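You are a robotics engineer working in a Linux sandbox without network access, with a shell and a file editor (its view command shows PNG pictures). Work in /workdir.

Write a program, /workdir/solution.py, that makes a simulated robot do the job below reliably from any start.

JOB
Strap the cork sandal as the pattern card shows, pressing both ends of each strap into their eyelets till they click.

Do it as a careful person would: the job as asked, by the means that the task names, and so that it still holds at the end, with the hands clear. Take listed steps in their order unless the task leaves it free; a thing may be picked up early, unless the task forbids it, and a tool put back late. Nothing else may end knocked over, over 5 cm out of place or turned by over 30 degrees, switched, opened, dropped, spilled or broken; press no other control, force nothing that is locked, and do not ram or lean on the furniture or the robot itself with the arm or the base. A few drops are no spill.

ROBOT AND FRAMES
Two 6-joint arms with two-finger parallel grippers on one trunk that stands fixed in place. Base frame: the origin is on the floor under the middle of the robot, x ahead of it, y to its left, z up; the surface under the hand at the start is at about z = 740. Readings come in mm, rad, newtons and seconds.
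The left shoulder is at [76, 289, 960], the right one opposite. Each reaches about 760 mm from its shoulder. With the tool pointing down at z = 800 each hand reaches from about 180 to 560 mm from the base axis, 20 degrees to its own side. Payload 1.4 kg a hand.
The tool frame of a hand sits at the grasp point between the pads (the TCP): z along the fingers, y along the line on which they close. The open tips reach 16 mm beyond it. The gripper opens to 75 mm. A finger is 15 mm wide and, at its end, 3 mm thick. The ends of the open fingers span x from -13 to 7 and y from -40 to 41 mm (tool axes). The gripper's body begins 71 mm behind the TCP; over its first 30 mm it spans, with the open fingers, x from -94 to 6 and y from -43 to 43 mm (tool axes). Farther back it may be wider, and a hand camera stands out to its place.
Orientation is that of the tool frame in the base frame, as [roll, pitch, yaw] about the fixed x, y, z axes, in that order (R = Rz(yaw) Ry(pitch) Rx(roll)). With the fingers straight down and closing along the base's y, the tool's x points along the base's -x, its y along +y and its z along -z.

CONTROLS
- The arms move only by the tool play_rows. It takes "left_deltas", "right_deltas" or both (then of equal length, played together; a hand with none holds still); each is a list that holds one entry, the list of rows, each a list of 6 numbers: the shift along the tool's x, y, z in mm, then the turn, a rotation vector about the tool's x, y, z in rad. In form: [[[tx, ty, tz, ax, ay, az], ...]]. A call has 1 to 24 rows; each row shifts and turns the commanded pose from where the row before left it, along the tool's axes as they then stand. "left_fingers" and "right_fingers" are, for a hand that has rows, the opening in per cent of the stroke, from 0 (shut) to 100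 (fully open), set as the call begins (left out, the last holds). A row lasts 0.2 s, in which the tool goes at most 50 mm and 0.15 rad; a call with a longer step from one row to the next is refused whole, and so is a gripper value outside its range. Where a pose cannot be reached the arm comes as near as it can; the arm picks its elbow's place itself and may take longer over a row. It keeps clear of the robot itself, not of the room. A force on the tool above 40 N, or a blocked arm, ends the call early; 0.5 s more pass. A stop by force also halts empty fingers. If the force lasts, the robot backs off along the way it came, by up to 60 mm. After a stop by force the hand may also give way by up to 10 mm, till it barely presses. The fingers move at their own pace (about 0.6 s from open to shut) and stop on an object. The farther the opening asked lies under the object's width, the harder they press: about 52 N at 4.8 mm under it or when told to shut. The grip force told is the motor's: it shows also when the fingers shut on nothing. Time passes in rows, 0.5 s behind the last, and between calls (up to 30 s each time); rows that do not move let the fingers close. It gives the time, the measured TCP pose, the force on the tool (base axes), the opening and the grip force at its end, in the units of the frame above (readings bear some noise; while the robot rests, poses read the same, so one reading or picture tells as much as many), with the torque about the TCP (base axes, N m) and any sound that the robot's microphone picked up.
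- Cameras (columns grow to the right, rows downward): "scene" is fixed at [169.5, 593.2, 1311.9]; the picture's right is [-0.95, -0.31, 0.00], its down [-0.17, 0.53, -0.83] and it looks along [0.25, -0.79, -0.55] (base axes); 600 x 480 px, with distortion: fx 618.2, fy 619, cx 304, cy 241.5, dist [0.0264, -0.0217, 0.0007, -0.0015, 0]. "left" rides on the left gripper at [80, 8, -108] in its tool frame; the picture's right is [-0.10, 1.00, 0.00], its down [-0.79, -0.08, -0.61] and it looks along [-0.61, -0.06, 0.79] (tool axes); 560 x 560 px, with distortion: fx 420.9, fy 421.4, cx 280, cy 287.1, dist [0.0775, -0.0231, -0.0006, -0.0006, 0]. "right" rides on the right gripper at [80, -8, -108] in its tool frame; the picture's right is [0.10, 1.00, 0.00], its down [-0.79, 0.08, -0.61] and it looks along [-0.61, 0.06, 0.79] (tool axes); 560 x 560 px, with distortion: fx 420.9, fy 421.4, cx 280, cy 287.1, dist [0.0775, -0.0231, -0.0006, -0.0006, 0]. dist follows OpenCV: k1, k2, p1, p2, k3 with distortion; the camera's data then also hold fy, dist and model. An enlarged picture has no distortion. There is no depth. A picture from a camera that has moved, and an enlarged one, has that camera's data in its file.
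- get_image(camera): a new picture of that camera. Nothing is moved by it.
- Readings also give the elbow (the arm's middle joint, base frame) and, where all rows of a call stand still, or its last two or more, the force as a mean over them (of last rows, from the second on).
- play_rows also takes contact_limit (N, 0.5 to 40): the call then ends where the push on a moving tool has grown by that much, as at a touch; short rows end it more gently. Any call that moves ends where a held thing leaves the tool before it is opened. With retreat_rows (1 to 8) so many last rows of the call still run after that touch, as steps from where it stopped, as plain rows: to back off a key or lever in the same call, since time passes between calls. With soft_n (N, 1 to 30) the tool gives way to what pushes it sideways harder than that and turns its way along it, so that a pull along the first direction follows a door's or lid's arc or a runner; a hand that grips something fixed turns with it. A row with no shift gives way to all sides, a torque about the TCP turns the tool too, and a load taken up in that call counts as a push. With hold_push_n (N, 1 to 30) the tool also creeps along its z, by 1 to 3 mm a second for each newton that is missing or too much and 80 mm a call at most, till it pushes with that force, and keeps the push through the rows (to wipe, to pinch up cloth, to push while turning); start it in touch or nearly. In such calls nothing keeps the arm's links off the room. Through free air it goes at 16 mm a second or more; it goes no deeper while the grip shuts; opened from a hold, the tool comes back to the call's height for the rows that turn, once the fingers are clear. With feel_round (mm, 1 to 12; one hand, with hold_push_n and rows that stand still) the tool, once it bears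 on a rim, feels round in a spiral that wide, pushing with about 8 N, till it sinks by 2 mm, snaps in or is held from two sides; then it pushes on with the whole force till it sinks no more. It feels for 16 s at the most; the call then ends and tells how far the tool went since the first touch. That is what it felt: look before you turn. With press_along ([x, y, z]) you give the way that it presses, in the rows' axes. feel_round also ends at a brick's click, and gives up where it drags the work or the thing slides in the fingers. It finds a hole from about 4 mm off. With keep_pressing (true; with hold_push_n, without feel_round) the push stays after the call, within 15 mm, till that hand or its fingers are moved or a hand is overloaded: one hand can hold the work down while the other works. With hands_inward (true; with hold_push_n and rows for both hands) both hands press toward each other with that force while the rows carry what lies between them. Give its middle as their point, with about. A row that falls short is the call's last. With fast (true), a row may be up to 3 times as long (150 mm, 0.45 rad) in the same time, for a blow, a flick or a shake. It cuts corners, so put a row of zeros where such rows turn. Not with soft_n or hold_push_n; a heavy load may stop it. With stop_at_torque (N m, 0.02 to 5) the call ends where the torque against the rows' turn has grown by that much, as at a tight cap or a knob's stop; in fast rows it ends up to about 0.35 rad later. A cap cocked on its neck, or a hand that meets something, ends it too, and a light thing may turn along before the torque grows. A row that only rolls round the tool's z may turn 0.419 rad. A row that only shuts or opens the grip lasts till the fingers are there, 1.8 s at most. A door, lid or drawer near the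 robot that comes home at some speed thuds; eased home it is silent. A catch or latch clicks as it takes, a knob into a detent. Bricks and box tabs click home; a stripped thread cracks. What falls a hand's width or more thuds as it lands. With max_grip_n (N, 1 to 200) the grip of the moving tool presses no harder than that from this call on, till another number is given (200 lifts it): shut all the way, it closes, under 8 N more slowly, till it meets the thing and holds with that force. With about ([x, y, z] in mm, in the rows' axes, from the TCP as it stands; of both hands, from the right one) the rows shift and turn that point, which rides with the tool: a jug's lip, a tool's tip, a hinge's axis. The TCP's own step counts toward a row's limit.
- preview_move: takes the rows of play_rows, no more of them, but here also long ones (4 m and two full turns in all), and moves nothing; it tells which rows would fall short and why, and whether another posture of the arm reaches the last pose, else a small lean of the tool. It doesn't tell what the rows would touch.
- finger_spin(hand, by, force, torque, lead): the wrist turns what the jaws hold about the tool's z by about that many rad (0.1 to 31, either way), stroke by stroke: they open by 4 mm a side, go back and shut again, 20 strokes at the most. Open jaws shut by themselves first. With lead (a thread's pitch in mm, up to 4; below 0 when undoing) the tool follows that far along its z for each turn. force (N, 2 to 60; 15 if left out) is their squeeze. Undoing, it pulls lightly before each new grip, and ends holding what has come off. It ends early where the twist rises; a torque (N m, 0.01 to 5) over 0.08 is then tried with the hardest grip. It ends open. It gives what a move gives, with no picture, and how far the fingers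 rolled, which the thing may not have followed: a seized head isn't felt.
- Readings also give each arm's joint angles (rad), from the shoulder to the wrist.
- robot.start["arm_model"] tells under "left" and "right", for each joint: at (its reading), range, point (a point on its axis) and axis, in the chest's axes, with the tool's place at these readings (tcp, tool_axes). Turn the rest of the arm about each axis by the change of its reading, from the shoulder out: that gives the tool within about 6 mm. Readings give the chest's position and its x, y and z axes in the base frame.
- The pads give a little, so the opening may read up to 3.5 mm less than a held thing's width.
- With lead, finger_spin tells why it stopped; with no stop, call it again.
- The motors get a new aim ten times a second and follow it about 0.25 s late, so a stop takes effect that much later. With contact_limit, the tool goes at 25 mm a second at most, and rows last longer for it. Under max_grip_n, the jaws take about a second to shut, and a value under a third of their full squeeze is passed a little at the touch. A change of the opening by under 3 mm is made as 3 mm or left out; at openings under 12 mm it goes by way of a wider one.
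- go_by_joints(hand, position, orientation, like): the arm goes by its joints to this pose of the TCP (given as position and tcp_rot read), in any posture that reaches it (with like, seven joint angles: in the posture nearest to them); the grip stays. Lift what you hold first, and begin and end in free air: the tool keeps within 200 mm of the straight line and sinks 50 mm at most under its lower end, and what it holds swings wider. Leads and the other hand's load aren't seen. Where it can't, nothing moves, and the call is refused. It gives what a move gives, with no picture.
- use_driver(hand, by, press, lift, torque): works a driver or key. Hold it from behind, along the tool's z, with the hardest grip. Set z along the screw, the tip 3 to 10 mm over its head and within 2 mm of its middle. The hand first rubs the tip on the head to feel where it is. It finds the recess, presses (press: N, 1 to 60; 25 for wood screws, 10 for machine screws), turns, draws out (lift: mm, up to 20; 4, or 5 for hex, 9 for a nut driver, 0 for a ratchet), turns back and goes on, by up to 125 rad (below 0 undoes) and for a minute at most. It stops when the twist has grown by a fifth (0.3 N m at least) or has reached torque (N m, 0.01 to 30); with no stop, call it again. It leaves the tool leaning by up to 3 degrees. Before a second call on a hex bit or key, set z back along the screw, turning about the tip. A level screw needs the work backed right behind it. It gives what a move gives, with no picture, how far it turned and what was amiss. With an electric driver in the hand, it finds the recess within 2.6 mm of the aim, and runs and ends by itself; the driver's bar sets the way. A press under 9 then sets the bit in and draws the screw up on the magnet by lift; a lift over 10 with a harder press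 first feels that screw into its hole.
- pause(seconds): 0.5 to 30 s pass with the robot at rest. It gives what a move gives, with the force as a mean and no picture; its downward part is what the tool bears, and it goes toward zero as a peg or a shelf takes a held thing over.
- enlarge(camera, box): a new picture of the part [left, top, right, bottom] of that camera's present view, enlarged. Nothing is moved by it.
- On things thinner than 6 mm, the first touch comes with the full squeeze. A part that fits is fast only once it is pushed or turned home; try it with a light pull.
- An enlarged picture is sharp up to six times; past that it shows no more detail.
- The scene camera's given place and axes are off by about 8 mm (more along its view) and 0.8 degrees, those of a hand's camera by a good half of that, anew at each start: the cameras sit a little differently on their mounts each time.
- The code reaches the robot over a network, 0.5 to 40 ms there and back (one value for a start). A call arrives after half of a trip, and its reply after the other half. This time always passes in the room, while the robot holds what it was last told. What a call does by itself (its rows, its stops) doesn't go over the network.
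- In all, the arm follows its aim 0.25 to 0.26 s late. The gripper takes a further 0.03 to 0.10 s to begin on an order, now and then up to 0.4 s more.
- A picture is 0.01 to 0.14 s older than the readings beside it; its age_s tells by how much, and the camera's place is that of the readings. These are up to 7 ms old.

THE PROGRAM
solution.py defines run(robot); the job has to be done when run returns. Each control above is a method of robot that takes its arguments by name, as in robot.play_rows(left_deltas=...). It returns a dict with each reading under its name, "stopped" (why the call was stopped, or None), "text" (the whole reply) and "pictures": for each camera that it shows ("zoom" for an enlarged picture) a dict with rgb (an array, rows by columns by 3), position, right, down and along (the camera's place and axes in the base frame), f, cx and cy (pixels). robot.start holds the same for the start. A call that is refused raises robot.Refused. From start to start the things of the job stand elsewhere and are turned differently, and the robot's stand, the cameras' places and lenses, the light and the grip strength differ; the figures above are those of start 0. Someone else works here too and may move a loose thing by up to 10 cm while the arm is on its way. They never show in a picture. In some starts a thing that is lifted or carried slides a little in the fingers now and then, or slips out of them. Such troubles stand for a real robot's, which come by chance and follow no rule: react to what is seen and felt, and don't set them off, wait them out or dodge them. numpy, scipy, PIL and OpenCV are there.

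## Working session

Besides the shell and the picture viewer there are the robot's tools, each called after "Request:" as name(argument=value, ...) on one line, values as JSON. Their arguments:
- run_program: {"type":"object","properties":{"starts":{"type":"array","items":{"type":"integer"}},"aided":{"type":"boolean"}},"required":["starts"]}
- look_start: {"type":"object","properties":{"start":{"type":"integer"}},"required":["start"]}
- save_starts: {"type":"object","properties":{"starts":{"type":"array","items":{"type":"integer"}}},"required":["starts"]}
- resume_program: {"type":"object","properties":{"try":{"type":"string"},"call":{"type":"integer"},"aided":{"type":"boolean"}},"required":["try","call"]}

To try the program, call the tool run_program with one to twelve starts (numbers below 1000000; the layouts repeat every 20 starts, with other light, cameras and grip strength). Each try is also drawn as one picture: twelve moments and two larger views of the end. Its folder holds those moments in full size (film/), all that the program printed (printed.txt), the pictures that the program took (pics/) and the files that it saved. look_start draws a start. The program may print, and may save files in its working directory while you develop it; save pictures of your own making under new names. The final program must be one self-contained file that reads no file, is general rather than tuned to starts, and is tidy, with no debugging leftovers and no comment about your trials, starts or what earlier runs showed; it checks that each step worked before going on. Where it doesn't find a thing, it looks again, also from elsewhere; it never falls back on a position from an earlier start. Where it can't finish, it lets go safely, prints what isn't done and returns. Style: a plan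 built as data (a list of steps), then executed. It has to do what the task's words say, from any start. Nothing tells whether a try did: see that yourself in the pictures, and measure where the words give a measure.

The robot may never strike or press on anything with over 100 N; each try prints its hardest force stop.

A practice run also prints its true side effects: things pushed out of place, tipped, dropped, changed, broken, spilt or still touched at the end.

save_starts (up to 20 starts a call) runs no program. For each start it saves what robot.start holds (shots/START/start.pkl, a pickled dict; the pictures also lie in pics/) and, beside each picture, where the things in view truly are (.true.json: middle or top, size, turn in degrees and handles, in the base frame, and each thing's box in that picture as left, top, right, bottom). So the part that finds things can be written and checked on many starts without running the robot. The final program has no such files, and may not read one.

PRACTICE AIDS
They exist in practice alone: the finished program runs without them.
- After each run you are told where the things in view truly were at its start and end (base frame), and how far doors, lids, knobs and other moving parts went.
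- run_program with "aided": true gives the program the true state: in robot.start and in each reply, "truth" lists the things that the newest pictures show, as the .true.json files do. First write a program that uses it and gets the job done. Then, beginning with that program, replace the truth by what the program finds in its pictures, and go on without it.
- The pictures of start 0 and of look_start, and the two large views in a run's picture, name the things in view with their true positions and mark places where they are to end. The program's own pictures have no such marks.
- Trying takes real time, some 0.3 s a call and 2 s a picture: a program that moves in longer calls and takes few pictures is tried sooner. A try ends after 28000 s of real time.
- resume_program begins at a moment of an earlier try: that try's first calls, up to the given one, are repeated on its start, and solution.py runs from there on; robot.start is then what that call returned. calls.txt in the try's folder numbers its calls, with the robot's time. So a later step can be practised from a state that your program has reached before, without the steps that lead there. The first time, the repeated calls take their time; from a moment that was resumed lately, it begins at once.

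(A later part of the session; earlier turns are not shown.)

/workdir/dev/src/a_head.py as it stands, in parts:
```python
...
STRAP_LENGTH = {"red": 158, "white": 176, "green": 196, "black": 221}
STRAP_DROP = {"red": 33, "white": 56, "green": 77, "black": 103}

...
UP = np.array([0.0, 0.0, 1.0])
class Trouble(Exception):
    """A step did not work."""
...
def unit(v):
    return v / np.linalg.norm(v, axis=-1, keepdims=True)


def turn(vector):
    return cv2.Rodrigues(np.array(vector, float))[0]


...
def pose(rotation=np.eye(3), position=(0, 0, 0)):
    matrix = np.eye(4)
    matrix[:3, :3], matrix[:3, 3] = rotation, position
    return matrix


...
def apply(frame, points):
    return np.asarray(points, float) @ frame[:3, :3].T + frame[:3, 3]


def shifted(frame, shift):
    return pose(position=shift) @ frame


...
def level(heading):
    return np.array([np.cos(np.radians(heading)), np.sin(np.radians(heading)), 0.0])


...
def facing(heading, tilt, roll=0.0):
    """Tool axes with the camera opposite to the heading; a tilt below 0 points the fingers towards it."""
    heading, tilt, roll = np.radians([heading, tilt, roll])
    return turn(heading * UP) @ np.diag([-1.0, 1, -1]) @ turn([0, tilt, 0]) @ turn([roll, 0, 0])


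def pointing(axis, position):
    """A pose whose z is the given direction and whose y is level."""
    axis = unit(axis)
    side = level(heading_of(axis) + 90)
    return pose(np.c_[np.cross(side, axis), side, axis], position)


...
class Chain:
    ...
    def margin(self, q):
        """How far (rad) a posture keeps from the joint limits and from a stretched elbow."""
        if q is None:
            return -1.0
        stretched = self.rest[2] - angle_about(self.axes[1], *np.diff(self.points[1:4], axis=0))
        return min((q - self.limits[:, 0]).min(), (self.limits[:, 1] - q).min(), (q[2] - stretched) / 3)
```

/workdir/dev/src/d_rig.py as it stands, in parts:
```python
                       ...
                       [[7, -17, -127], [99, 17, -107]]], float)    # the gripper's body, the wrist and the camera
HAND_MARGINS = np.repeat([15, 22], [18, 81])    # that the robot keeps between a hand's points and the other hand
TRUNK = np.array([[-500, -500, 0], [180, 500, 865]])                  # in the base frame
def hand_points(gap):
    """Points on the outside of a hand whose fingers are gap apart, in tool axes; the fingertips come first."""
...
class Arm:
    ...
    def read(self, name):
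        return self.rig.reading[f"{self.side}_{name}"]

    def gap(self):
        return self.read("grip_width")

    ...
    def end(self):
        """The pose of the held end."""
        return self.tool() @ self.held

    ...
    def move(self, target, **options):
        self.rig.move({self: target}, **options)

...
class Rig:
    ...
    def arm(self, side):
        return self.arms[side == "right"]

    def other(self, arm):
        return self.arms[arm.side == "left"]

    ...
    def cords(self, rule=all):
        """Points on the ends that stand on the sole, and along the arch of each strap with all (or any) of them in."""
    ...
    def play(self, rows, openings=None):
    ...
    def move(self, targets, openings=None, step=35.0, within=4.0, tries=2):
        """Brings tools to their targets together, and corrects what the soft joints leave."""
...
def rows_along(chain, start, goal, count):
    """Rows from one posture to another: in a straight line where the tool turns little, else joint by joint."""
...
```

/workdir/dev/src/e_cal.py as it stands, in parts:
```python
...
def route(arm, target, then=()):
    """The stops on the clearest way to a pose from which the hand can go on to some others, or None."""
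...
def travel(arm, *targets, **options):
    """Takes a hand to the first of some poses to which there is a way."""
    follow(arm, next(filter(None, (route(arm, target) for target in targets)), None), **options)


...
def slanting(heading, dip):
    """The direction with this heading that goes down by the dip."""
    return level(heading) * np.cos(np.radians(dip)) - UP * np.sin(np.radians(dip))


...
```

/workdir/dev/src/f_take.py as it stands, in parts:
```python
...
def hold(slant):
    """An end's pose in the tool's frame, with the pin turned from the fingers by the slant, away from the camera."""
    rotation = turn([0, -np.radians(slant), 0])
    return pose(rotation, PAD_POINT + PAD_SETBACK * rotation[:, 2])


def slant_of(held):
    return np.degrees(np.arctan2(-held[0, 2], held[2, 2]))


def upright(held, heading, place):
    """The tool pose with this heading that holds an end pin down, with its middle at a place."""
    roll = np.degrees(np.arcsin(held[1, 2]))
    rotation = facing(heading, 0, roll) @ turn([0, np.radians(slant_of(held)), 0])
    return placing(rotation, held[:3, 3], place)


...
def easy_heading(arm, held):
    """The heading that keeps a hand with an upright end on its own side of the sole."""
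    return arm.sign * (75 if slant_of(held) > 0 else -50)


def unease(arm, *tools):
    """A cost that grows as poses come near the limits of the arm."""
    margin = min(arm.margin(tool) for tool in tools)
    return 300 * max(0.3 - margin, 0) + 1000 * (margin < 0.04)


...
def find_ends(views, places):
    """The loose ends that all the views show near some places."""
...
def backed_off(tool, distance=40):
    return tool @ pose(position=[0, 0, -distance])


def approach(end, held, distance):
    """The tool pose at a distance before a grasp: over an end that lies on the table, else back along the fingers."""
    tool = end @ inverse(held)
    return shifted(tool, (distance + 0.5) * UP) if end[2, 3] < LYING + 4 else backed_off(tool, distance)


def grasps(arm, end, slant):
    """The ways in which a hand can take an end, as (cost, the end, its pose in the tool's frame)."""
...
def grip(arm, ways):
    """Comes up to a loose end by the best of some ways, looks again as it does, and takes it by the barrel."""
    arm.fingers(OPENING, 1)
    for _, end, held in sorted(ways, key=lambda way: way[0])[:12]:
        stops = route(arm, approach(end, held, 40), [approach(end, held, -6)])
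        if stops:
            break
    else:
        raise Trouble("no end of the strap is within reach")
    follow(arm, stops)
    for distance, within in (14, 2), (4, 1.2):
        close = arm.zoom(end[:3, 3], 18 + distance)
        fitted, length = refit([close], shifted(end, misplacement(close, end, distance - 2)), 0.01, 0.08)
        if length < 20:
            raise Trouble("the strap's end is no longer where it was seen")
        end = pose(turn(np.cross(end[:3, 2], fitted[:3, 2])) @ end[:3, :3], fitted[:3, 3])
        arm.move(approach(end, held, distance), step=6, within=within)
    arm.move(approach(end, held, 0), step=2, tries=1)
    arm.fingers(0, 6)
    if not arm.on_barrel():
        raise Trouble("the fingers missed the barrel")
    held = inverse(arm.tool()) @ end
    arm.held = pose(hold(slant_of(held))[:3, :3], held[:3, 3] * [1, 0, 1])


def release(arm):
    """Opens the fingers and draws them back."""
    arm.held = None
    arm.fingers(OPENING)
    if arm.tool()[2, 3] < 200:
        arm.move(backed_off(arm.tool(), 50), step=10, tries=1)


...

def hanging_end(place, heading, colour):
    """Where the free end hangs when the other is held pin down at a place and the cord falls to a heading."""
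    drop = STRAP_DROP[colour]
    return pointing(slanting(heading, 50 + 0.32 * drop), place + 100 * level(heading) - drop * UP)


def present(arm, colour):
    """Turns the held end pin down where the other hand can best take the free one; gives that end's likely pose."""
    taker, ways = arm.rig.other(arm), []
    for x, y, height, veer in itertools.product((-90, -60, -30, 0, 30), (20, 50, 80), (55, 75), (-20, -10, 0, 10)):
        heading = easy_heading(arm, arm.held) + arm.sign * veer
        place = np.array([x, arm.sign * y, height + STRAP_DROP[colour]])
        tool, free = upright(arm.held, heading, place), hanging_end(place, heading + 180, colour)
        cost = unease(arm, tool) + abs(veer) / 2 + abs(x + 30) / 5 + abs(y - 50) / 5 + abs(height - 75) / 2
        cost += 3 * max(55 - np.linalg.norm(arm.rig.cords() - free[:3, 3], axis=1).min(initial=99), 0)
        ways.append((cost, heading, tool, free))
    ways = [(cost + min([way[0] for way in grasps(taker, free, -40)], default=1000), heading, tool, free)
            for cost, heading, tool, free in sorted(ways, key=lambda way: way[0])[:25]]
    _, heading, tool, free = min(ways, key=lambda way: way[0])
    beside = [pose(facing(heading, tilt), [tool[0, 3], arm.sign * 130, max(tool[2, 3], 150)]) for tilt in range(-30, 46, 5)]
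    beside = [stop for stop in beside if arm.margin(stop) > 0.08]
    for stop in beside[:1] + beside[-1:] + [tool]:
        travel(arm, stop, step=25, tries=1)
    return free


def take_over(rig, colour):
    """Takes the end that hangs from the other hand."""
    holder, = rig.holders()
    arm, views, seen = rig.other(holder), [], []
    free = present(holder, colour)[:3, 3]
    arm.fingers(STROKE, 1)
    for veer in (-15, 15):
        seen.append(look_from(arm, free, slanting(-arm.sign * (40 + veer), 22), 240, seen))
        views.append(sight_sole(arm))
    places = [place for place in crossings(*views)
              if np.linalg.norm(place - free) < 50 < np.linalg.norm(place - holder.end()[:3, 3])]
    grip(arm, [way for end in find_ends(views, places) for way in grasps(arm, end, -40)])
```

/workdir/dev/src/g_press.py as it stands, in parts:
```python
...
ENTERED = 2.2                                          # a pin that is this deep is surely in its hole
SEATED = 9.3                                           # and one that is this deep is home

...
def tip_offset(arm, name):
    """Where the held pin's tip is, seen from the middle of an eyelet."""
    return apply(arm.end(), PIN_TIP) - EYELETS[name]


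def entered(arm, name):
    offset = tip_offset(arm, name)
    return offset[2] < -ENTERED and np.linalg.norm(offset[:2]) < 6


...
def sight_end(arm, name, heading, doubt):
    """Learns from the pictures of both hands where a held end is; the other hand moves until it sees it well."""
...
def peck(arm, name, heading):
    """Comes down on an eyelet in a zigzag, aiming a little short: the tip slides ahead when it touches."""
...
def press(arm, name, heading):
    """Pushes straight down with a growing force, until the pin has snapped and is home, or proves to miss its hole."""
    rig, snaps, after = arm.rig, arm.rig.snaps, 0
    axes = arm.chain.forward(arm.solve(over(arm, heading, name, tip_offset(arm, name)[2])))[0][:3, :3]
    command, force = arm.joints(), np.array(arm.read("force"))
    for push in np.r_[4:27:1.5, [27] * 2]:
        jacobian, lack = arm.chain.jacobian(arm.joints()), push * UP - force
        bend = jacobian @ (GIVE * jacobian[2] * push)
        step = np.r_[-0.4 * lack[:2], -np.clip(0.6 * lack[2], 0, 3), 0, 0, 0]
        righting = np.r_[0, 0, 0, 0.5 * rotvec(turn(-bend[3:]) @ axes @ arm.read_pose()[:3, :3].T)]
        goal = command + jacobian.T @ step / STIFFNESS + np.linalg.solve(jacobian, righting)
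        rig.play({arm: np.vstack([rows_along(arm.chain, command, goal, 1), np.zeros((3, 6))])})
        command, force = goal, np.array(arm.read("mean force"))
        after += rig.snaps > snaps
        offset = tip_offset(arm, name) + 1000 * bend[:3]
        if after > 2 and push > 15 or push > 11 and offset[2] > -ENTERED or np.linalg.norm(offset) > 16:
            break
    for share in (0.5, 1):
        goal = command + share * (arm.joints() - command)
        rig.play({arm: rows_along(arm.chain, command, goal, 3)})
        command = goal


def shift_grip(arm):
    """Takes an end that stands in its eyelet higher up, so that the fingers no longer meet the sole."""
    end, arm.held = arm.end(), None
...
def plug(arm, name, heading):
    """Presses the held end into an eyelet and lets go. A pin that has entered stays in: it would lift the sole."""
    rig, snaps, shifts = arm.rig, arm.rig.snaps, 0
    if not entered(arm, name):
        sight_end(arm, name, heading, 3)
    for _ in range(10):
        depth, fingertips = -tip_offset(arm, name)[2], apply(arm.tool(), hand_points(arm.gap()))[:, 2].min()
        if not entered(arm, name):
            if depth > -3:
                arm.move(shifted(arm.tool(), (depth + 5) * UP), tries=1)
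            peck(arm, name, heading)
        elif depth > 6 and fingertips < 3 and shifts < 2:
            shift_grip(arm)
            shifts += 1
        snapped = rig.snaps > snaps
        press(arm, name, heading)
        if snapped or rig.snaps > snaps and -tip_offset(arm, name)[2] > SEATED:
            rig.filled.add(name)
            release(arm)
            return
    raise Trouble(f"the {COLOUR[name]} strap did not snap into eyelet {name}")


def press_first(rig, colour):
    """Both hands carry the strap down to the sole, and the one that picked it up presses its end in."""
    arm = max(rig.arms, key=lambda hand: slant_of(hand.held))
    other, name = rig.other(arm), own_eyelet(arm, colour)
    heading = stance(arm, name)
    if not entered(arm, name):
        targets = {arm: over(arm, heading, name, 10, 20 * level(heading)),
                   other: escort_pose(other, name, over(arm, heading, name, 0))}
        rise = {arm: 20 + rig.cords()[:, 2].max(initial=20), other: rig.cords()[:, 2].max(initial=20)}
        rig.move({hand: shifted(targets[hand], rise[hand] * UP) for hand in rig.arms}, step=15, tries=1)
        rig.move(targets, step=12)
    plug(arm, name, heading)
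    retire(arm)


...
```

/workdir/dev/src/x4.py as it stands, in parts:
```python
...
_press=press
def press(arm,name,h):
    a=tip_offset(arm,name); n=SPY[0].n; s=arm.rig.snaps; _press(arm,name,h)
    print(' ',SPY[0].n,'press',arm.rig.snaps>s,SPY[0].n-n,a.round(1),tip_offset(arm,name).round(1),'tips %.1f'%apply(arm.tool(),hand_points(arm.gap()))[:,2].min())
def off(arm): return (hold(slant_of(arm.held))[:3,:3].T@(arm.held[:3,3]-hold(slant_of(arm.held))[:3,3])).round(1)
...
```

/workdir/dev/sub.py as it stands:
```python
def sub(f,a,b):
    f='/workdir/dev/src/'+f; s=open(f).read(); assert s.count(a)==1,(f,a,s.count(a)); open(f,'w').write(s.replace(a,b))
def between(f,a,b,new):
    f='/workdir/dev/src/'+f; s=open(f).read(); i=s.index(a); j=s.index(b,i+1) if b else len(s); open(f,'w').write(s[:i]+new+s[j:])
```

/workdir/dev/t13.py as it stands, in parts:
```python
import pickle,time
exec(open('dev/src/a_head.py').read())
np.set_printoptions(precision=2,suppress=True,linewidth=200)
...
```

```bash
cd /workdir && python3 - <<'EOF'
exec(open('/workdir/dev/sub.py').read())
sub('g_press.py','SEATED = 9.3 ','SEATED = 9.6 ')
sub('g_press.py','''    """Pushes straight down with a growing force, until the pin has snapped and is home, or proves to miss its hole."""
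''','''    """Pushes straight down with a growing force, till the pin has snapped or proves to miss. Gives its depth."""
''')
sub('g_press.py','''        offset = tip_offset(arm, name) + 1000 * bend[:3]
''','''        offset = tip_offset(arm, name) + 1000 * bend[:3] * force[2] / push
''')
sub('g_press.py','''        rig.play({arm: rows_along(arm.chain, command, goal, 3)})
        command = goal
''','''        rig.play({arm: rows_along(arm.chain, command, goal, 3)})
        command = goal
    if np.linalg.norm(offset) > 16:
        raise Trouble("the end gave way in the fingers")
    return -offset[2]
''')
between('g_press.py','    rig, snaps, shifts = arm.rig','def press_first','''    rig, snaps, shifts = arm.rig, arm.rig.snaps, 0
    if not entered(arm, name):
        sight_end(arm, name, heading, 3)
    depth = -tip_offset(arm, name)[2]
    for _ in range(10):
        if depth < ENTERED:
            if depth > -3:
                arm.move(shifted(arm.tool(), 6 * UP), tries=1)
            peck(arm, name, heading)
        elif depth > 6 and shifts < 2:
            shift_grip(arm)
            shifts += 1
        depth = press(arm, name, heading)
        if rig.snaps > snaps:
            break
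    else:
        raise Trouble(f"it did not snap into eyelet {name}")
    try:
        if depth < SEATED and shifts < 2:
            shift_grip(arm)
            press(arm, name, heading)
    finally:
        rig.filled.add(name)
        release(arm)


''')
sub('f_take.py','''backed_off(arm.tool(), 50), step=10, tries=1)''','''backed_off(arm.tool(), 50), step=10, within=10)''')
sub('f_take.py','''        stops = route(arm, approach(end, held, 40), [approach(end, held, -6)])
''','''        beyond = shifted(approach(end, held, -3), 8 * unit(arm.rig.other(arm).tool()[:3, 3] - end[:3, 3]))
        stops = route(arm, approach(end, held, 40), [beyond])
''')
between('f_take.py','def hanging_end','def take_over','''def present(arm, colour):
    """Turns the held end pin down where the other hand can best take the free one; gives that end's likely pose.

    A short strap's pin leans a little, so that its free end hangs low enough.
    """
    taker, ways, drop = arm.rig.other(arm), [], max(STRAP_DROP[colour], 55)
    leaning = arm.held @ pose(turn([0, (drop - STRAP_DROP[colour]) / 80, 0]))
    for x, y, height, veer in itertools.product((-90, -60, -30, 0, 30), (20, 50, 80), (55, 75), (-20, -10, 0, 10)):
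        heading = easy_heading(arm, arm.held) + arm.sign * veer
        place = np.array([x, arm.sign * y, height + drop])
        tool = upright(leaning, heading, place)
        free = pointing(slanting(heading + 180, 50 + 0.32 * drop), place - 92 * level(heading) - drop * UP)
        cost = unease(arm, tool) + abs(veer) / 2 + abs(x + 30) / 5 + abs(y - 50) / 5 + abs(height - 75) / 2
        cost += 3 * max(55 - np.linalg.norm(arm.rig.cords() - free[:3, 3], axis=1).min(initial=99), 0)
        ways.append((cost, heading, tool, free))
    ways = [(cost + min([way[0] for way in grasps(taker, free, -40)], default=1000), heading, tool, free)
            for cost, heading, tool, free in sorted(ways, key=lambda way: way[0])[:25]]
    _, heading, tool, free = min(ways, key=lambda way: way[0])
    aside = [tool[0, 3], arm.sign * 130, max(tool[2, 3], 150)]
    stops = [stop for stop in (pose(facing(heading, tilt), aside) for tilt in range(-30, 31, 5)) if arm.margin(stop) > 0.08]
    for stop in stops[:1] + stops[-1:] + [tool]:
        travel(arm, stop, step=25, tries=1)
    return free


''')
sub('x4.py','''_press(arm,name,h)
''','''d=_press(arm,name,h)
''')
sub('x4.py',''''tips %.1f'%apply(arm.tool(),hand_points(arm.gap()))[:,2].min())''',''''depth %.1f'%d); return d''')
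EOF
dev/b.sh x4.py && python3 dev/t30.py 0 2 | cut -c1-200; python3 - <<'EOF'
exec(open('/workdir/dev/off.py').read())
print(slant_of(hold(45)@pose(turn([0,0.275,0]))))
EOF
```

```text
1540 ../../solution.py
layout 0 [335. -69. 772.]
red   pick  74 a3 y -78 spin  0 h  16 m0.35 r 15 c  3 | pres [-58. -27. 147.] h -75 m0.39 r 69 c131 | take 202 spin  0 h -75 m0.56 r -4 c 77
        first h -75 m0.57 r 22 c  4 | escort h -71 m0.62 r 15 c 47 aside 14 at [-58.  41.  44.] | second h -51 m0.56 r 63 c  5 | obs aside 68 dip 24 dist 319 sight 12 t7
white pick  41 a0 y 151 spin  0 h  -7 m0.61 r 23 c  3 | pres [-55.  60. 145.] h  65 m0.33 r 79 c121 | take   8 spin  0 h  65 m0.69 r 19 c 77
        first h  69 m0.33 r 16 c  4 | escort h  57 m0.70 r 14 c 52 aside 5 at [ 12. -78.  49.] | second h  59 m0.66 r 11 c  5 | obs aside -77 dip 24 dist 320 sight 11 t7
green pick  36 a0 y-171 spin  0 h  -1 m0.64 r 72 c  3 | pres [-27. -61. 166.] h -74 m0.53 r 92 c142 | take  17 spin  0 h -75 m0.55 r 24 c 77
        first h -75 m0.62 r 19 c  4 | escort h-113 m0.57 r 21 c 57 aside -25 at [-23.  85.  55.] | second h -57 m0.64 r 25 c  5 | obs aside -82 dip 34 dist 320 sight 12 t7
black pick  28 a0 y 141 spin  0 h  17 m0.60 r 27 c  3 | pres [-25.  30. 192.] h  65 m0.29 r 90 c168 | take   3 spin -1 h  53 m0.47 r 23 c 77
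        first h  59 m0.33 r 23 c  2 | escort h 113 m0.48 r 21 c 64 aside 36 at [-34. -93.  62.] | second h  87 m0.45 r 21 c  5 | obs aside 82 dip 34 dist 319 sight 12 t9
layout 2 [ 485 -119  772]
red   pick  36 a0 y-130 spin  0 h  -2 m0.53 r184 c  3 | pres [-88. -57. 147.] h -74 m0.40 r166 c131 | take 210 spin  0 h -75 m0.28 r -4 c 77
        first h -87 m0.34 r 21 c  4 | escort h -85 m0.30 r 15 c 47 aside 12 at [-48.  52.  44.] | second h -48 m0.22 r 64 c  5 | obs aside 65 dip 23 dist 320 sight 12 t5
white pick  36 a0 y 212 spin  0 h   1 m0.48 r117 c  3 | pres [-27.  91. 145.] h  75 m0.29 r107 c126 | take  13 spin  0 h  74 m0.46 r 19 c 77
        first h  78 m0.15 r 18 c  4 | escort h  57 m0.48 r 15 c 52 aside -3 at [ 11. -78.  49.] | second h  59 m0.42 r 11 c  5 | obs aside -77 dip 24 dist 320 sight 11 t7
green pick  48 a0 y-170 spin  0 h  22 m0.60 r 75 c  3 | pres [-29. -61. 166.] h -84 m0.34 r 93 c142 | take  38 spin  4 h -67 m0.26 r 16 c 76
        first h -75 m0.34 r 19 c  4 | escort h -29 m0.47 r 20 c 57 aside 30 at [-37.  80.  55.] | second h -51 m0.38 r 23 c  5 | obs aside 68 dip 23 dist 320 sight 12 t7
black pick  37 a0 y 138 spin  0 h   0 m0.35 r 43 c  3 | pres [-85.  60. 192.] h  65 m0.30 r 94 c168 | take   3 spin -1 h  53 m0.70 r 23 c 77
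        first h  66 m0.31 r 24 c  4 | escort h -13 m0.61 r 22 c 51 aside -44 at [-40. -91.  49.] | second h  51 m0.69 r 22 c  5 | obs aside -68 dip 24 dist 320 sight 12 t10
29.24366063390236
```

```bash
cd /workdir && python3 - <<'EOF'
exec(open('/workdir/dev/sub.py').read())
between('f_take.py','def present(','        cost = unease(arm, tool) + abs(veer)','''def present(arm, colour):
    """Turns the held end pin down where the other hand can best take the free one; gives that end's likely pose."""
    taker, ways, drop = arm.rig.other(arm), [], STRAP_DROP[colour]
    for x, y, height, veer in itertools.product((-90, -60, -30, 0, 30), (20, 50, 80), (55, 75), (-20, -10, 0, 10)):
        heading = easy_heading(arm, arm.held) + arm.sign * veer
        place = np.array([x, arm.sign * y, height + drop])
        tool = upright(arm.held, heading, place)
        free = pointing(slanting(heading + 180, 50 + 0.32 * drop), place - 96 * level(heading) - drop * UP)
''')
sub('f_take.py','''    grip(arm, [way for end in find_ends(views, places) for way in grasps(arm, end, -40)])
''','''    grip(arm, [(cost + extra, end, held) for found in find_ends(views, places) for slant, extra in ((-40, 0), (-46, 30))
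               for cost, end, held in grasps(arm, found, slant)])
''')
sub('d_rig.py','''HAND_MARGINS = np.repeat([15, 22], [18, 81])  ''','''HAND_MARGINS = np.repeat([15, 22, 28], [18, 54, 27])  ''')
sub('a_head.py','"red": 33,','"red": 30,')
EOF
dev/b.sh x4.py && python3 dev/t30.py 2 | cut -c1-200
```

```text
1537 ../../solution.py
layout 2 [ 485 -119  772]
red   pick  36 a0 y-130 spin  0 h  -2 m0.53 r184 c  3 | pres [-87. -31. 119.] h -74 m0.48 r171 c 95 | take  87 spin  3 h -69 m0.28 r  5 c 76
        first h -87 m0.34 r  6 c  4 | escort h -78 m0.33 r 10 c 37 aside 20 at [-57.  43.  35.] | second h -48 m0.22 r 64 c  5 | obs aside 65 dip 23 dist 320 sight 12 t4
white pick  36 a0 y 212 spin  0 h   1 m0.48 r117 c  3 | pres [-27.  91. 145.] h  75 m0.29 r107 c126 | take  42 spin  0 h  74 m0.46 r 12 c 77
        first h  78 m0.15 r 16 c  4 | escort h  57 m0.48 r 11 c 52 aside -3 at [ 11. -78.  49.] | second h  59 m0.42 r 11 c  5 | obs aside -77 dip 24 dist 320 sight 11 t7
green pick  48 a0 y-170 spin  0 h  22 m0.60 r 75 c  3 | pres [-29. -61. 166.] h -84 m0.34 r 93 c142 | take  46 spin  6 h -61 m0.29 r 12 c 76
        first h -75 m0.34 r 19 c  4 | escort h-106 m0.28 r 21 c 57 aside -20 at [-23.  85.  55.] | second h -51 m0.38 r 23 c  5 | obs aside 68 dip 23 dist 320 sight 12 t7
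black pick  37 a0 y 138 spin  0 h   0 m0.35 r 43 c  3 | pres [-85.  60. 192.] h  65 m0.30 r 94 c168 | take   3 spin -1 h  53 m0.70 r 26 c 77
        first h  66 m0.31 r 22 c  4 | escort h -13 m0.61 r 22 c 51 aside -44 at [-40. -91.  49.] | second h  51 m0.69 r 22 c  5 | obs aside -68 dip 24 dist 320 sight 12 t9
```

Request:
run_program(starts=[0,9,2], aided=true)

```text
start 0: the program ran to its end; ended at 842 s after 785 calls; force stops 0; side effects: none; picture: runs/030_start0/film.png
truly, at the start (base frame, mm): red strap middle [291.0, -170.0, 744.0]; red strap end middle [215.0, -192.0, 746.0], turned -73.0 degrees; red strap end middle [366.0, -147.0, 746.0], turned -73.0 degrees; white strap middle [290.0, 94.0, 744.0]; white strap end middle [203.0, 106.0, 746.0], turned -98.0 degrees; white strap end middle [378.0, 82.0, 746.0], turned -98.0 degrees; green strap middle [424.0, -238.0, 744.0]; green strap end middle [326.0, -235.0, 746.0], turned -92.0 degrees; green strap end middle [522.0, -240.0, 746.0], turned -92.0 degrees; black strap middle [317.0, 39.0, 743.0]; black strap end middle [211.0, 6.0, 746.0], turned -73.0 degrees; black strap end middle [422.0, 72.0, 746.0], turned -73.0 degrees; heel plate middle [324.0, 214.0, 759.0], turned 180.0 degrees; heel tip middle [246.0, 214.0, 762.0], turned 180.0 degrees; block heel middle [399.0, 214.0, 764.0], turned 180.0 degrees; cork sandal sole middle [335.0, -69.0, 760.0], turned 0.0 degrees
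truly, at the end (base frame, mm): red strap middle [391.0, -67.0, 811.0]; red strap end middle [408.0, -34.0, 775.0], turned -156.0 degrees; red strap end middle [365.0, -102.0, 775.0], turned -160.0 degrees; white strap middle [388.0, -65.0, 818.0]; white strap end middle [364.0, -37.0, 775.0], turned -152.0 degrees; white strap end middle [409.0, -99.0, 775.0], turned -154.0 degrees; green strap middle [324.0, -68.0, 826.0]; green strap end middle [320.0, -52.0, 775.0], turned -159.0 degrees; green strap end middle [320.0, -95.0, 775.0], turned -154.0 degrees; black strap middle [262.0, -79.0, 832.0]; black strap end middle [266.0, -92.0, 776.0], turned 1.0 degrees; black strap end middle [266.0, -49.0, 775.0], turned -26.0 degrees; heel block middle [370.0, -430.0, 762.0], turned -90.0 degrees; parts board middle [325.0, 262.0, 752.0], turned -90.0 degrees; heel tip middle [246.0, 214.0, 762.0], turned 180.0 degrees; heel plate middle [324.0, 214.0, 759.0], turned 180.0 degrees
.2, -0.3, 3.0], 2)
  448 press True 14 [ 0.1  0.6 -1. ] [  0.1  -1.1 -10.1] depth 7.0
  472 press False 20 [  0.1  -1.1 -10.1] [ -1.2   0.  -10.6] depth 7.4
476 press the green strap's first end in [('left', 10.6, [-0.4, 0.0, -0.5])] t 589.0 79
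  484 3L pred [-0.7  0.6  9.7] tip [-0.4  1.6 10.5] [ 0. -0.] [32. 24.] [1 1] ([-0.2, 2.0, 10.0], 0)
  491 3L pred [-1.2  1.3  2.1] tip [-1.7  1.2  1.6] [ 0. -1.] [28. 16.] [0 0] ([-1.2, 1.0, 1.0], 0)
  496 3L pred [-1.2  1.6  1.9] tip [-1.2  1.2  1.5] [ 0. -0.] [27. 20.] [0 0] ([-1.2, 2.0, 1.0], 0)
  501 3L pred [-1.3  1.7  2. ] tip [-1.4  1.5  1.4] [ 0. -0.] [27. 29.] [0 0] ([-1.2, 2.0, 1.0], 0)
  506 3L pred [-1.3  1.7  2. ] tip [-1.8  1.4  1.2] [-0.  0.] [27. 21.] [0 1] ([-1.2, 2.0, 1.0], 0)
  511 3L pred [-0.7  0.9  2.5] tip [-1.6  1.   1.6] [-0.  0.] [22. 22.] [1 0] ([-1.2, 1.0, 2.0], 1)
  516 3L pred [-0.5  0.7  2.9] tip [-1.2  0.3  3.2] [-0. -1.] [29. 18.] [1 0] ([-0.2, 1.0, 3.0], 1)
  521 3L pred [-0.3  0.6  3. ] tip [-0.7 -0.1  3.4] [-0. -1.] [29. 24.] [1 0] ([-0.2, 0.0, 3.0], 0)
  526 3L pred [-0.4  0.6  3. ] tip [-0.8  0.3  3.4] [-1.  0.] [29. 34.] [1 1] ([-0.2, 0.0, 3.0], 0)
  542 press True 15 [-0.1  0.1 -1.8] [ -1.2   0.6 -10.6] depth 13.2
548 press the green strap's other end in [] t 658.1 86
566 pick up the black strap [('left', 10.6, [1.0, 0.0, 0.2])] t 681.1 90
679 take the black strap's other end [('left', 10.6, [1.0, 0.0, 0.2]), ('right', 10.4, [0.6, 0.0, -0.6])] t 717.5 102
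  683 4L pred [10.9 15.7 12.5] tip [13.1 15.7 14.9] [ 0. -0.] [12. 41.] [1 1] ([12.9, 17.1, 14.0], 1)
  686 4L pred [0.6 1.  3.6] tip [1.9 1.3 2.7] [0. 1.] [ 2. 34.] [1 2] ([0.9, 2.1, 3.0], 0)
  693 4L pred [0.4 0.9 3.7] tip [-2.2  0.7  3.8] [-0.  1.] [ 7. 38.] [1 1] ([-2.1, 1.1, 4.0], 1)
  697 4L pred [0.7 0.8 2.8] tip [1.  0.5 2.3] [1. 0.] [ 5. 33.] [1 2] ([-0.1, 1.1, 3.0], 2)
  712 press True 14 [-1.  -0.4 -2.1] [ 0.3  0.4 -9.9] depth 8.5
  739 press False 20 [ 0.3  0.4 -9.9] [ -1.8  -0.7 -11.2] depth 8.7
743 press the black strap's first end in [('right', 10.4, [0.6, 0.0, -0.6])] t 794.5 106
  750 4R pred [-0.5 -0.2 10.2] tip [ 1.2 -0.1  7.6] [1. 1.] [14. 34.] [1 1] ([0.9, 1.1, 8.0], 2)
  757 4R pred [-0.6 -1.   2.6] tip [-0.8 -1.3  2.3] [ 0. -1.] [13. 22.] [0 1] ([-1.1, 0.1, 3.0], 2)
  763 4R pred [-0.3 -0.9  2.6] tip [-0.2 -1.   2.6] [ 0. -1.] [15. 27.] [0 1] ([-1.1, 1.1, 3.0], 3)
  779 press True 15 [ 0.3 -1.1 -2.8] [ 0.3 -2.2 -9.9] depth 10.5
785 press the black strap's other end in [] t 842.3 108
All straps are in.

start 9: the program ran to its end; ended at 824 s after 723 calls; force stops 0; side effects: none; picture: runs/030_start9/film.png
truly, at the start (base frame, mm): red strap middle [425.0, -52.0, 744.0]; red strap end middle [346.0, -63.0, 746.0], turned -82.0 degrees; red strap end middle [503.0, -41.0, 746.0], turned -82.0 degrees; white strap middle [408.0, 228.0, 744.0]; white strap end middle [322.0, 208.0, 746.0], turned -77.0 degrees; white strap end middle [494.0, 248.0, 746.0], turned -77.0 degrees; green strap middle [437.0, -161.0, 744.0]; green strap end middle [340.0, -177.0, 746.0], turned -80.0 degrees; green strap end middle [533.0, -144.0, 746.0], turned -80.0 degrees; black strap middle [426.0, 159.0, 743.0]; black strap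 end middle [315.0, 153.0, 746.0], turned -87.0 degrees; black strap end middle [536.0, 165.0, 746.0], turned -87.0 degrees; heel tip middle [346.0, 314.0, 762.0], turned 180.0 degrees; heel plate middle [424.0, 314.0, 759.0], turned 180.0 degrees; cork sandal sole middle [435.0, 31.0, 760.0], turned 0.0 degrees; cork filler middle [357.0, 402.0, 759.0], turned -180.0 degrees
truly, at the end (base frame, mm): red strap middle [492.0, 31.0, 811.0]; red strap end middle [510.0, 65.0, 775.0], turned -161.0 degrees; red strap end middle [465.0, -3.0, 775.0], turned -163.0 degrees; white strap middle [491.0, 26.0, 815.0]; white strap end middle [510.0, 0.0, 775.0], turned -45.0 degrees; white strap end middle [465.0, 62.0, 775.0], turned 7.0 degrees; green strap middle [423.0, 32.0, 827.0]; green strap end middle [421.0, 47.0, 775.0], turned -144.0 degrees; green strap end middle [421.0, 5.0, 775.0], turned -156.0 degrees; black strap middle [367.0, 21.0, 832.0]; black strap end middle [367.0, 9.0, 775.0], turned -35.0 degrees; black strap end middle [367.0, 52.0, 775.0], turned -9.0 degrees; heel tip middle [346.0, 314.0, 762.0], turned 180.0 degrees; stretcher handle middle [250.0, -388.0, 766.0], turned 90.0 degrees; cork filler middle [357.0, 402.0, 759.0], turned -180.0 degrees; heel plate middle [424.0, 314.0, 759.0], turned 180.0 degrees
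3 3L pred [-1.1 -0.2  3. ] tip [-1.1  1.2  2.3] [-1.  1.] [29. 25.] [1 0] ([-1.2, 1.0, 2.0], 1)
  488 3L pred [-1.  -0.3  3.1] tip [-0.9  0.9  2.6] [-1.  0.] [30. 28.] [1 0] ([-1.2, 0.0, 2.0], 1)
  493 3L pred [-0.9 -0.3  3.2] tip [-0.6  0.1  1.8] [-4.  2.] [22. 12.] [1 0] ([-1.2, 0.0, 2.0], 1)
493 press the green strap's other end in [('left', 10.5, [0.2, 0.2, -0.3])] t 558.3 74
Could not press the green strap's other end in: the end over eyelet 3L was not seen well
  504 3L pred [-1.   0.8 12.3] tip [-0.3  0.2 11.6] [-1.  1.] [27. 20.] [1 0] ([-1.2, 1.0, 12.0], 1)
  509 3L pred [-1.1  0.9 12.1] tip [-0.8  1.  11.8] [-0.  0.] [28. 35.] [1 0] ([-1.2, 1.0, 12.0], 1)
  514 3L pred [-1.3  1.  12.2] tip [-0.9  1.1 11.7] [0. 0.] [31. 34.] [1 1] ([-1.2, 1.0, 11.0], 1)
  520 3L pred [0.  0.4 2.6] tip [-0.4  0.2  2.6] [ 0. -0.] [29. 32.] [1 1] ([-1.2, 0.0, 2.0], 1)
  536 press True 15 [-0.8 -0.6 -1.4] [ -0.4  -0.4 -11. ] depth 14.4
542 press the green strap's other end in [] t 613.0 77
557 pick up the black strap [('left', 10.5, [0.6, 0.0, 0.3])] t 632.1 78
581 take the black strap's other end [('left', 10.5, [0.6, 0.0, 0.3])] t 660.1 86
Could not take the black strap's other end: the fingers missed the barrel
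607 take the black strap's other end [('left', 10.5, [0.6, 0.0, 0.3]), ('right', 10.5, [-0.4, 0.0, -1.0])] t 692.3 94
  612 4L pred [ 6.5 18.7 11.3] tip [ 5.2 17.7 12.5] [1. 1.] [ 8. 40.] [2 0] ([4.9, 18.1, 12.0], 1)
  616 4L pred [ 6.2 18.9 11.1] tip [ 5.5 16.8 12.6] [ 1. -0.] [ 9. 41.] [2 1] ([4.9, 19.1, 12.0], 1)
  622 4L pred [0.5 0.5 2.7] tip [1.4 2.6 2.7] [-0.  0.] [ 6. 42.] [1 2] ([0.9, 3.1, 2.0], 1)
  629 4L pred [0.  0.2 3.7] tip [-0.   1.2  3.2] [-0.  0.] [ 4. 37.] [1 2] ([-0.1, 1.1, 3.0], 0)
  643 press True 13 [ 1.1  0.3 -1.7] [  1.3   1.5 -10.2] depth 8.2
  670 press False 20 [  1.3   1.5 -10.2] [  0.2   0.8 -10.7] depth 9.1
674 press the black strap's first end in [('right', 10.5, [-0.4, 0.0, -1.0])] t 773.1 99
  681 4R pred [ 0.4 -0.  11.8] tip [ 0.4 -1.2 11.3] [-0. -1.] [41. 36.] [0 1] ([1.9, -0.9, 11.0], 1)
  688 4R pred [-1.2  0.2  3.7] tip [-1.5 -0.   3.5] [-0. -1.] [38. 31.] [0 1] ([-0.1, 0.1, 3.0], 1)
  693 4R pred [-0.3 -0.1  3.5] tip [-0.   0.6  3.4] [0. 0.] [39. 33.] [0 1] ([-0.1, 1.1, 3.0], 1)
  700 4R pred [-0.8 -0.3  3.6] tip [-0.9 -0.8  3.8] [ 0. -0.] [39. 32.] [0 1] ([-0.1, -0.9, 3.0], 0)
  717 press True 16 [ 0.6 -0.6 -2.5] [  0.2  -0.5 -11.5] depth 14.0
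723 press the black strap's other end in [] t 824.4 101
All straps are in.

start 2: the program ran to its end; ended at 330 s after 285 calls; force stops 0; side effects: sa red strap a is still touched; sa red strap is still touched; picture: runs/030_start2/film.png
truly, at the start (base frame, mm): red strap middle [509.0, -245.0, 744.0]; red strap end middle [430.0, -241.0, 746.0], turned -93.0 degrees; red strap end middle [588.0, -249.0, 746.0], turned -93.0 degrees; white strap middle [476.0, 90.0, 744.0]; white strap end middle [388.0, 89.0, 746.0], turned -89.0 degrees; white strap end middle [564.0, 93.0, 746.0], turned -89.0 degrees; green strap middle [450.0, -327.0, 744.0]; green strap end middle [359.0, -364.0, 746.0], turned -68.0 degrees; green strap end middle [540.0, -289.0, 746.0], turned -68.0 degrees; black strap middle [479.0, 18.0, 743.0]; black strap end middle [369.0, 18.0, 746.0], turned -90.0 degrees; black strap end middle [590.0, 19.0, 746.0], turned -90.0 degrees; unsoled court shoe middle [475.0, 371.0, 830.0], turned -180.0 degrees; stretcher handle middle [300.0, -538.0, 766.0], turned 90.0 degrees; leather sole middle [475.0, 495.0, 782.0], turned -180.0 degrees; spindle rest middle [300.0, -640.0, 752.0], turned -90.0 degrees
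truly, at the end (base frame, mm): red strap middle [542.0, -117.0, 812.0]; red strap end middle [558.0, -84.0, 775.0], turned -150.0 degrees; red strap end middle [515.0, -152.0, 775.0], turned -169.0 degrees; white strap middle [476.0, 90.0, 744.0]; white strap end middle [388.0, 89.0, 746.0], turned -89.0 degrees; green strap middle [450.0, -327.0, 744.0]; green strap end middle [359.0, -364.0, 746.0], turned -68.0 degrees; green strap end middle [540.0, -289.0, 746.0], turned -68.0 degrees; black strap middle [479.0, 18.0, 743.0]; black strap end middle [369.0, 18.0, 746.0], turned -90.0 degrees; black strap end middle [590.0, 19.0, 746.0], turned -90.0 degrees; cork sandal sole middle [485.0, -119.0, 760.0], turned 0.0 degrees; pattern card middle [714.0, -117.0, 860.0], turned -92.0 degrees; block heel middle [549.0, 164.0, 764.0], turned 180.0 degrees; stretcher handle middle [300.0, -538.0, 766.0], turned 90.0 degrees; heel tip middle [396.0, 164.0, 762.0], turned 180.0 degrees
e [] t 5.5 4
40 calibrate the left hand [] t 42.1 12
73 calibrate the right hand [] t 81.5 21
89 pick up the red strap [('right', 10.7, [0.0, 0.0, -0.6])] t 101.8 23
113 take the red strap's other end [('left', 10.7, [0.2, 0.0, -0.3]), ('right', 10.7, [0.0, 0.0, -0.6])] t 130.1 28
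  117 2R pred [  1.4 -19.9  10.7] tip [  0.5 -17.3  12.5] [-1.  1.] [13. 41.] [2 1] ([1.5, -18.9, 12.0], 1)
  122 2R pred [ 0.3 -0.5  2.9] tip [ 0.4 -2.5  2.8] [ 1. -2.] [ 0. 41.] [3 1] ([1.5, -3.9, 2.0], 2)
  129 2R pred [-1.7  0.   1.8] tip [-1.7  0.1  1.6] [-0. -0.] [10. 34.] [2 0] ([-1.5, 0.1, 0.0], 1)
  132 2R pred [-1.9  0.1  1.7] tip [-1.7  0.1  1.4] [-1.  0.] [ 8. 29.] [3 0] ([-1.5, 0.1, 1.0], 1)
  136 2R pred [-1.9  0.   1.9] tip [-1.6  0.2  1.2] [-0.  0.] [ 8. 36.] [2 2] ([-1.5, 0.1, 1.0], 1)
  142 2R pred [-0.  -0.4  3.4] tip [ 0.5 -0.6  4.3] [ 1. -0.] [10. 45.] [4 2] ([0.5, -0.9, 4.0], 0)
  157 press True 14 [-0.2  0.7 -0.7] [-0.3  1.5 -8.9] depth 8.0
  184 press False 20 [-0.3  1.5 -8.9] [ -0.6   2.6 -10.8] depth 10.2
188 press the red strap's first end in [('left', 10.7, [0.2, 0.0, -0.3])] t 216.0 36
  195 1L pred [-0.7  1.2 10.1] tip [-3.8 -0.3 11.1] [-0.  1.] [37. 36.] [2 2] ([-2.8, 0.9, 11.0], 1)
  202 1L pred [0.1 0.  3.3] tip [0.2 0.4 3.3] [-0. -0.] [43. 34.] [2 2] ([1.2, 1.9, 3.0], 1)
216 press the red strap's other end in [('left', 10.7, [1.0, -3.3, -1.2])] t 247.1 38
Could not press the red strap's other end in: the end gave way in the fingers
236 press the red strap's other end in [('left', 10.7, [-2.0, -2.9, -2.6])] t 272.1 38
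Could not press the red strap's other end in: the end gave way in the fingers
252 press the red strap's other end in [('left', 10.7, [-2.9, -2.9, -0.2])] t 290.8 38
Could not press the red strap's other end in: the end gave way in the fingers
267 press the red strap's other end in [('left', 10.7, [-5.1, -3.5, -0.0])] t 309.3 38
Could not press the red strap's other end in: the end gave way in the fingers
285 press the red strap's other end in [('left', 10.7, [-7.2, -3.5, 0.1])] t 329.6 39
Could not press the red strap's other end in: the end gave way in the fingers
Not done: press the red strap's other end in; take the white strap's other end; press the white strap's first end in; press the white strap's other end in; take the green strap's other end; press the green strap's first end in; press the green strap's other end in; take the black strap's other end; press the black strap's first end in; press the black strap's other end in
```

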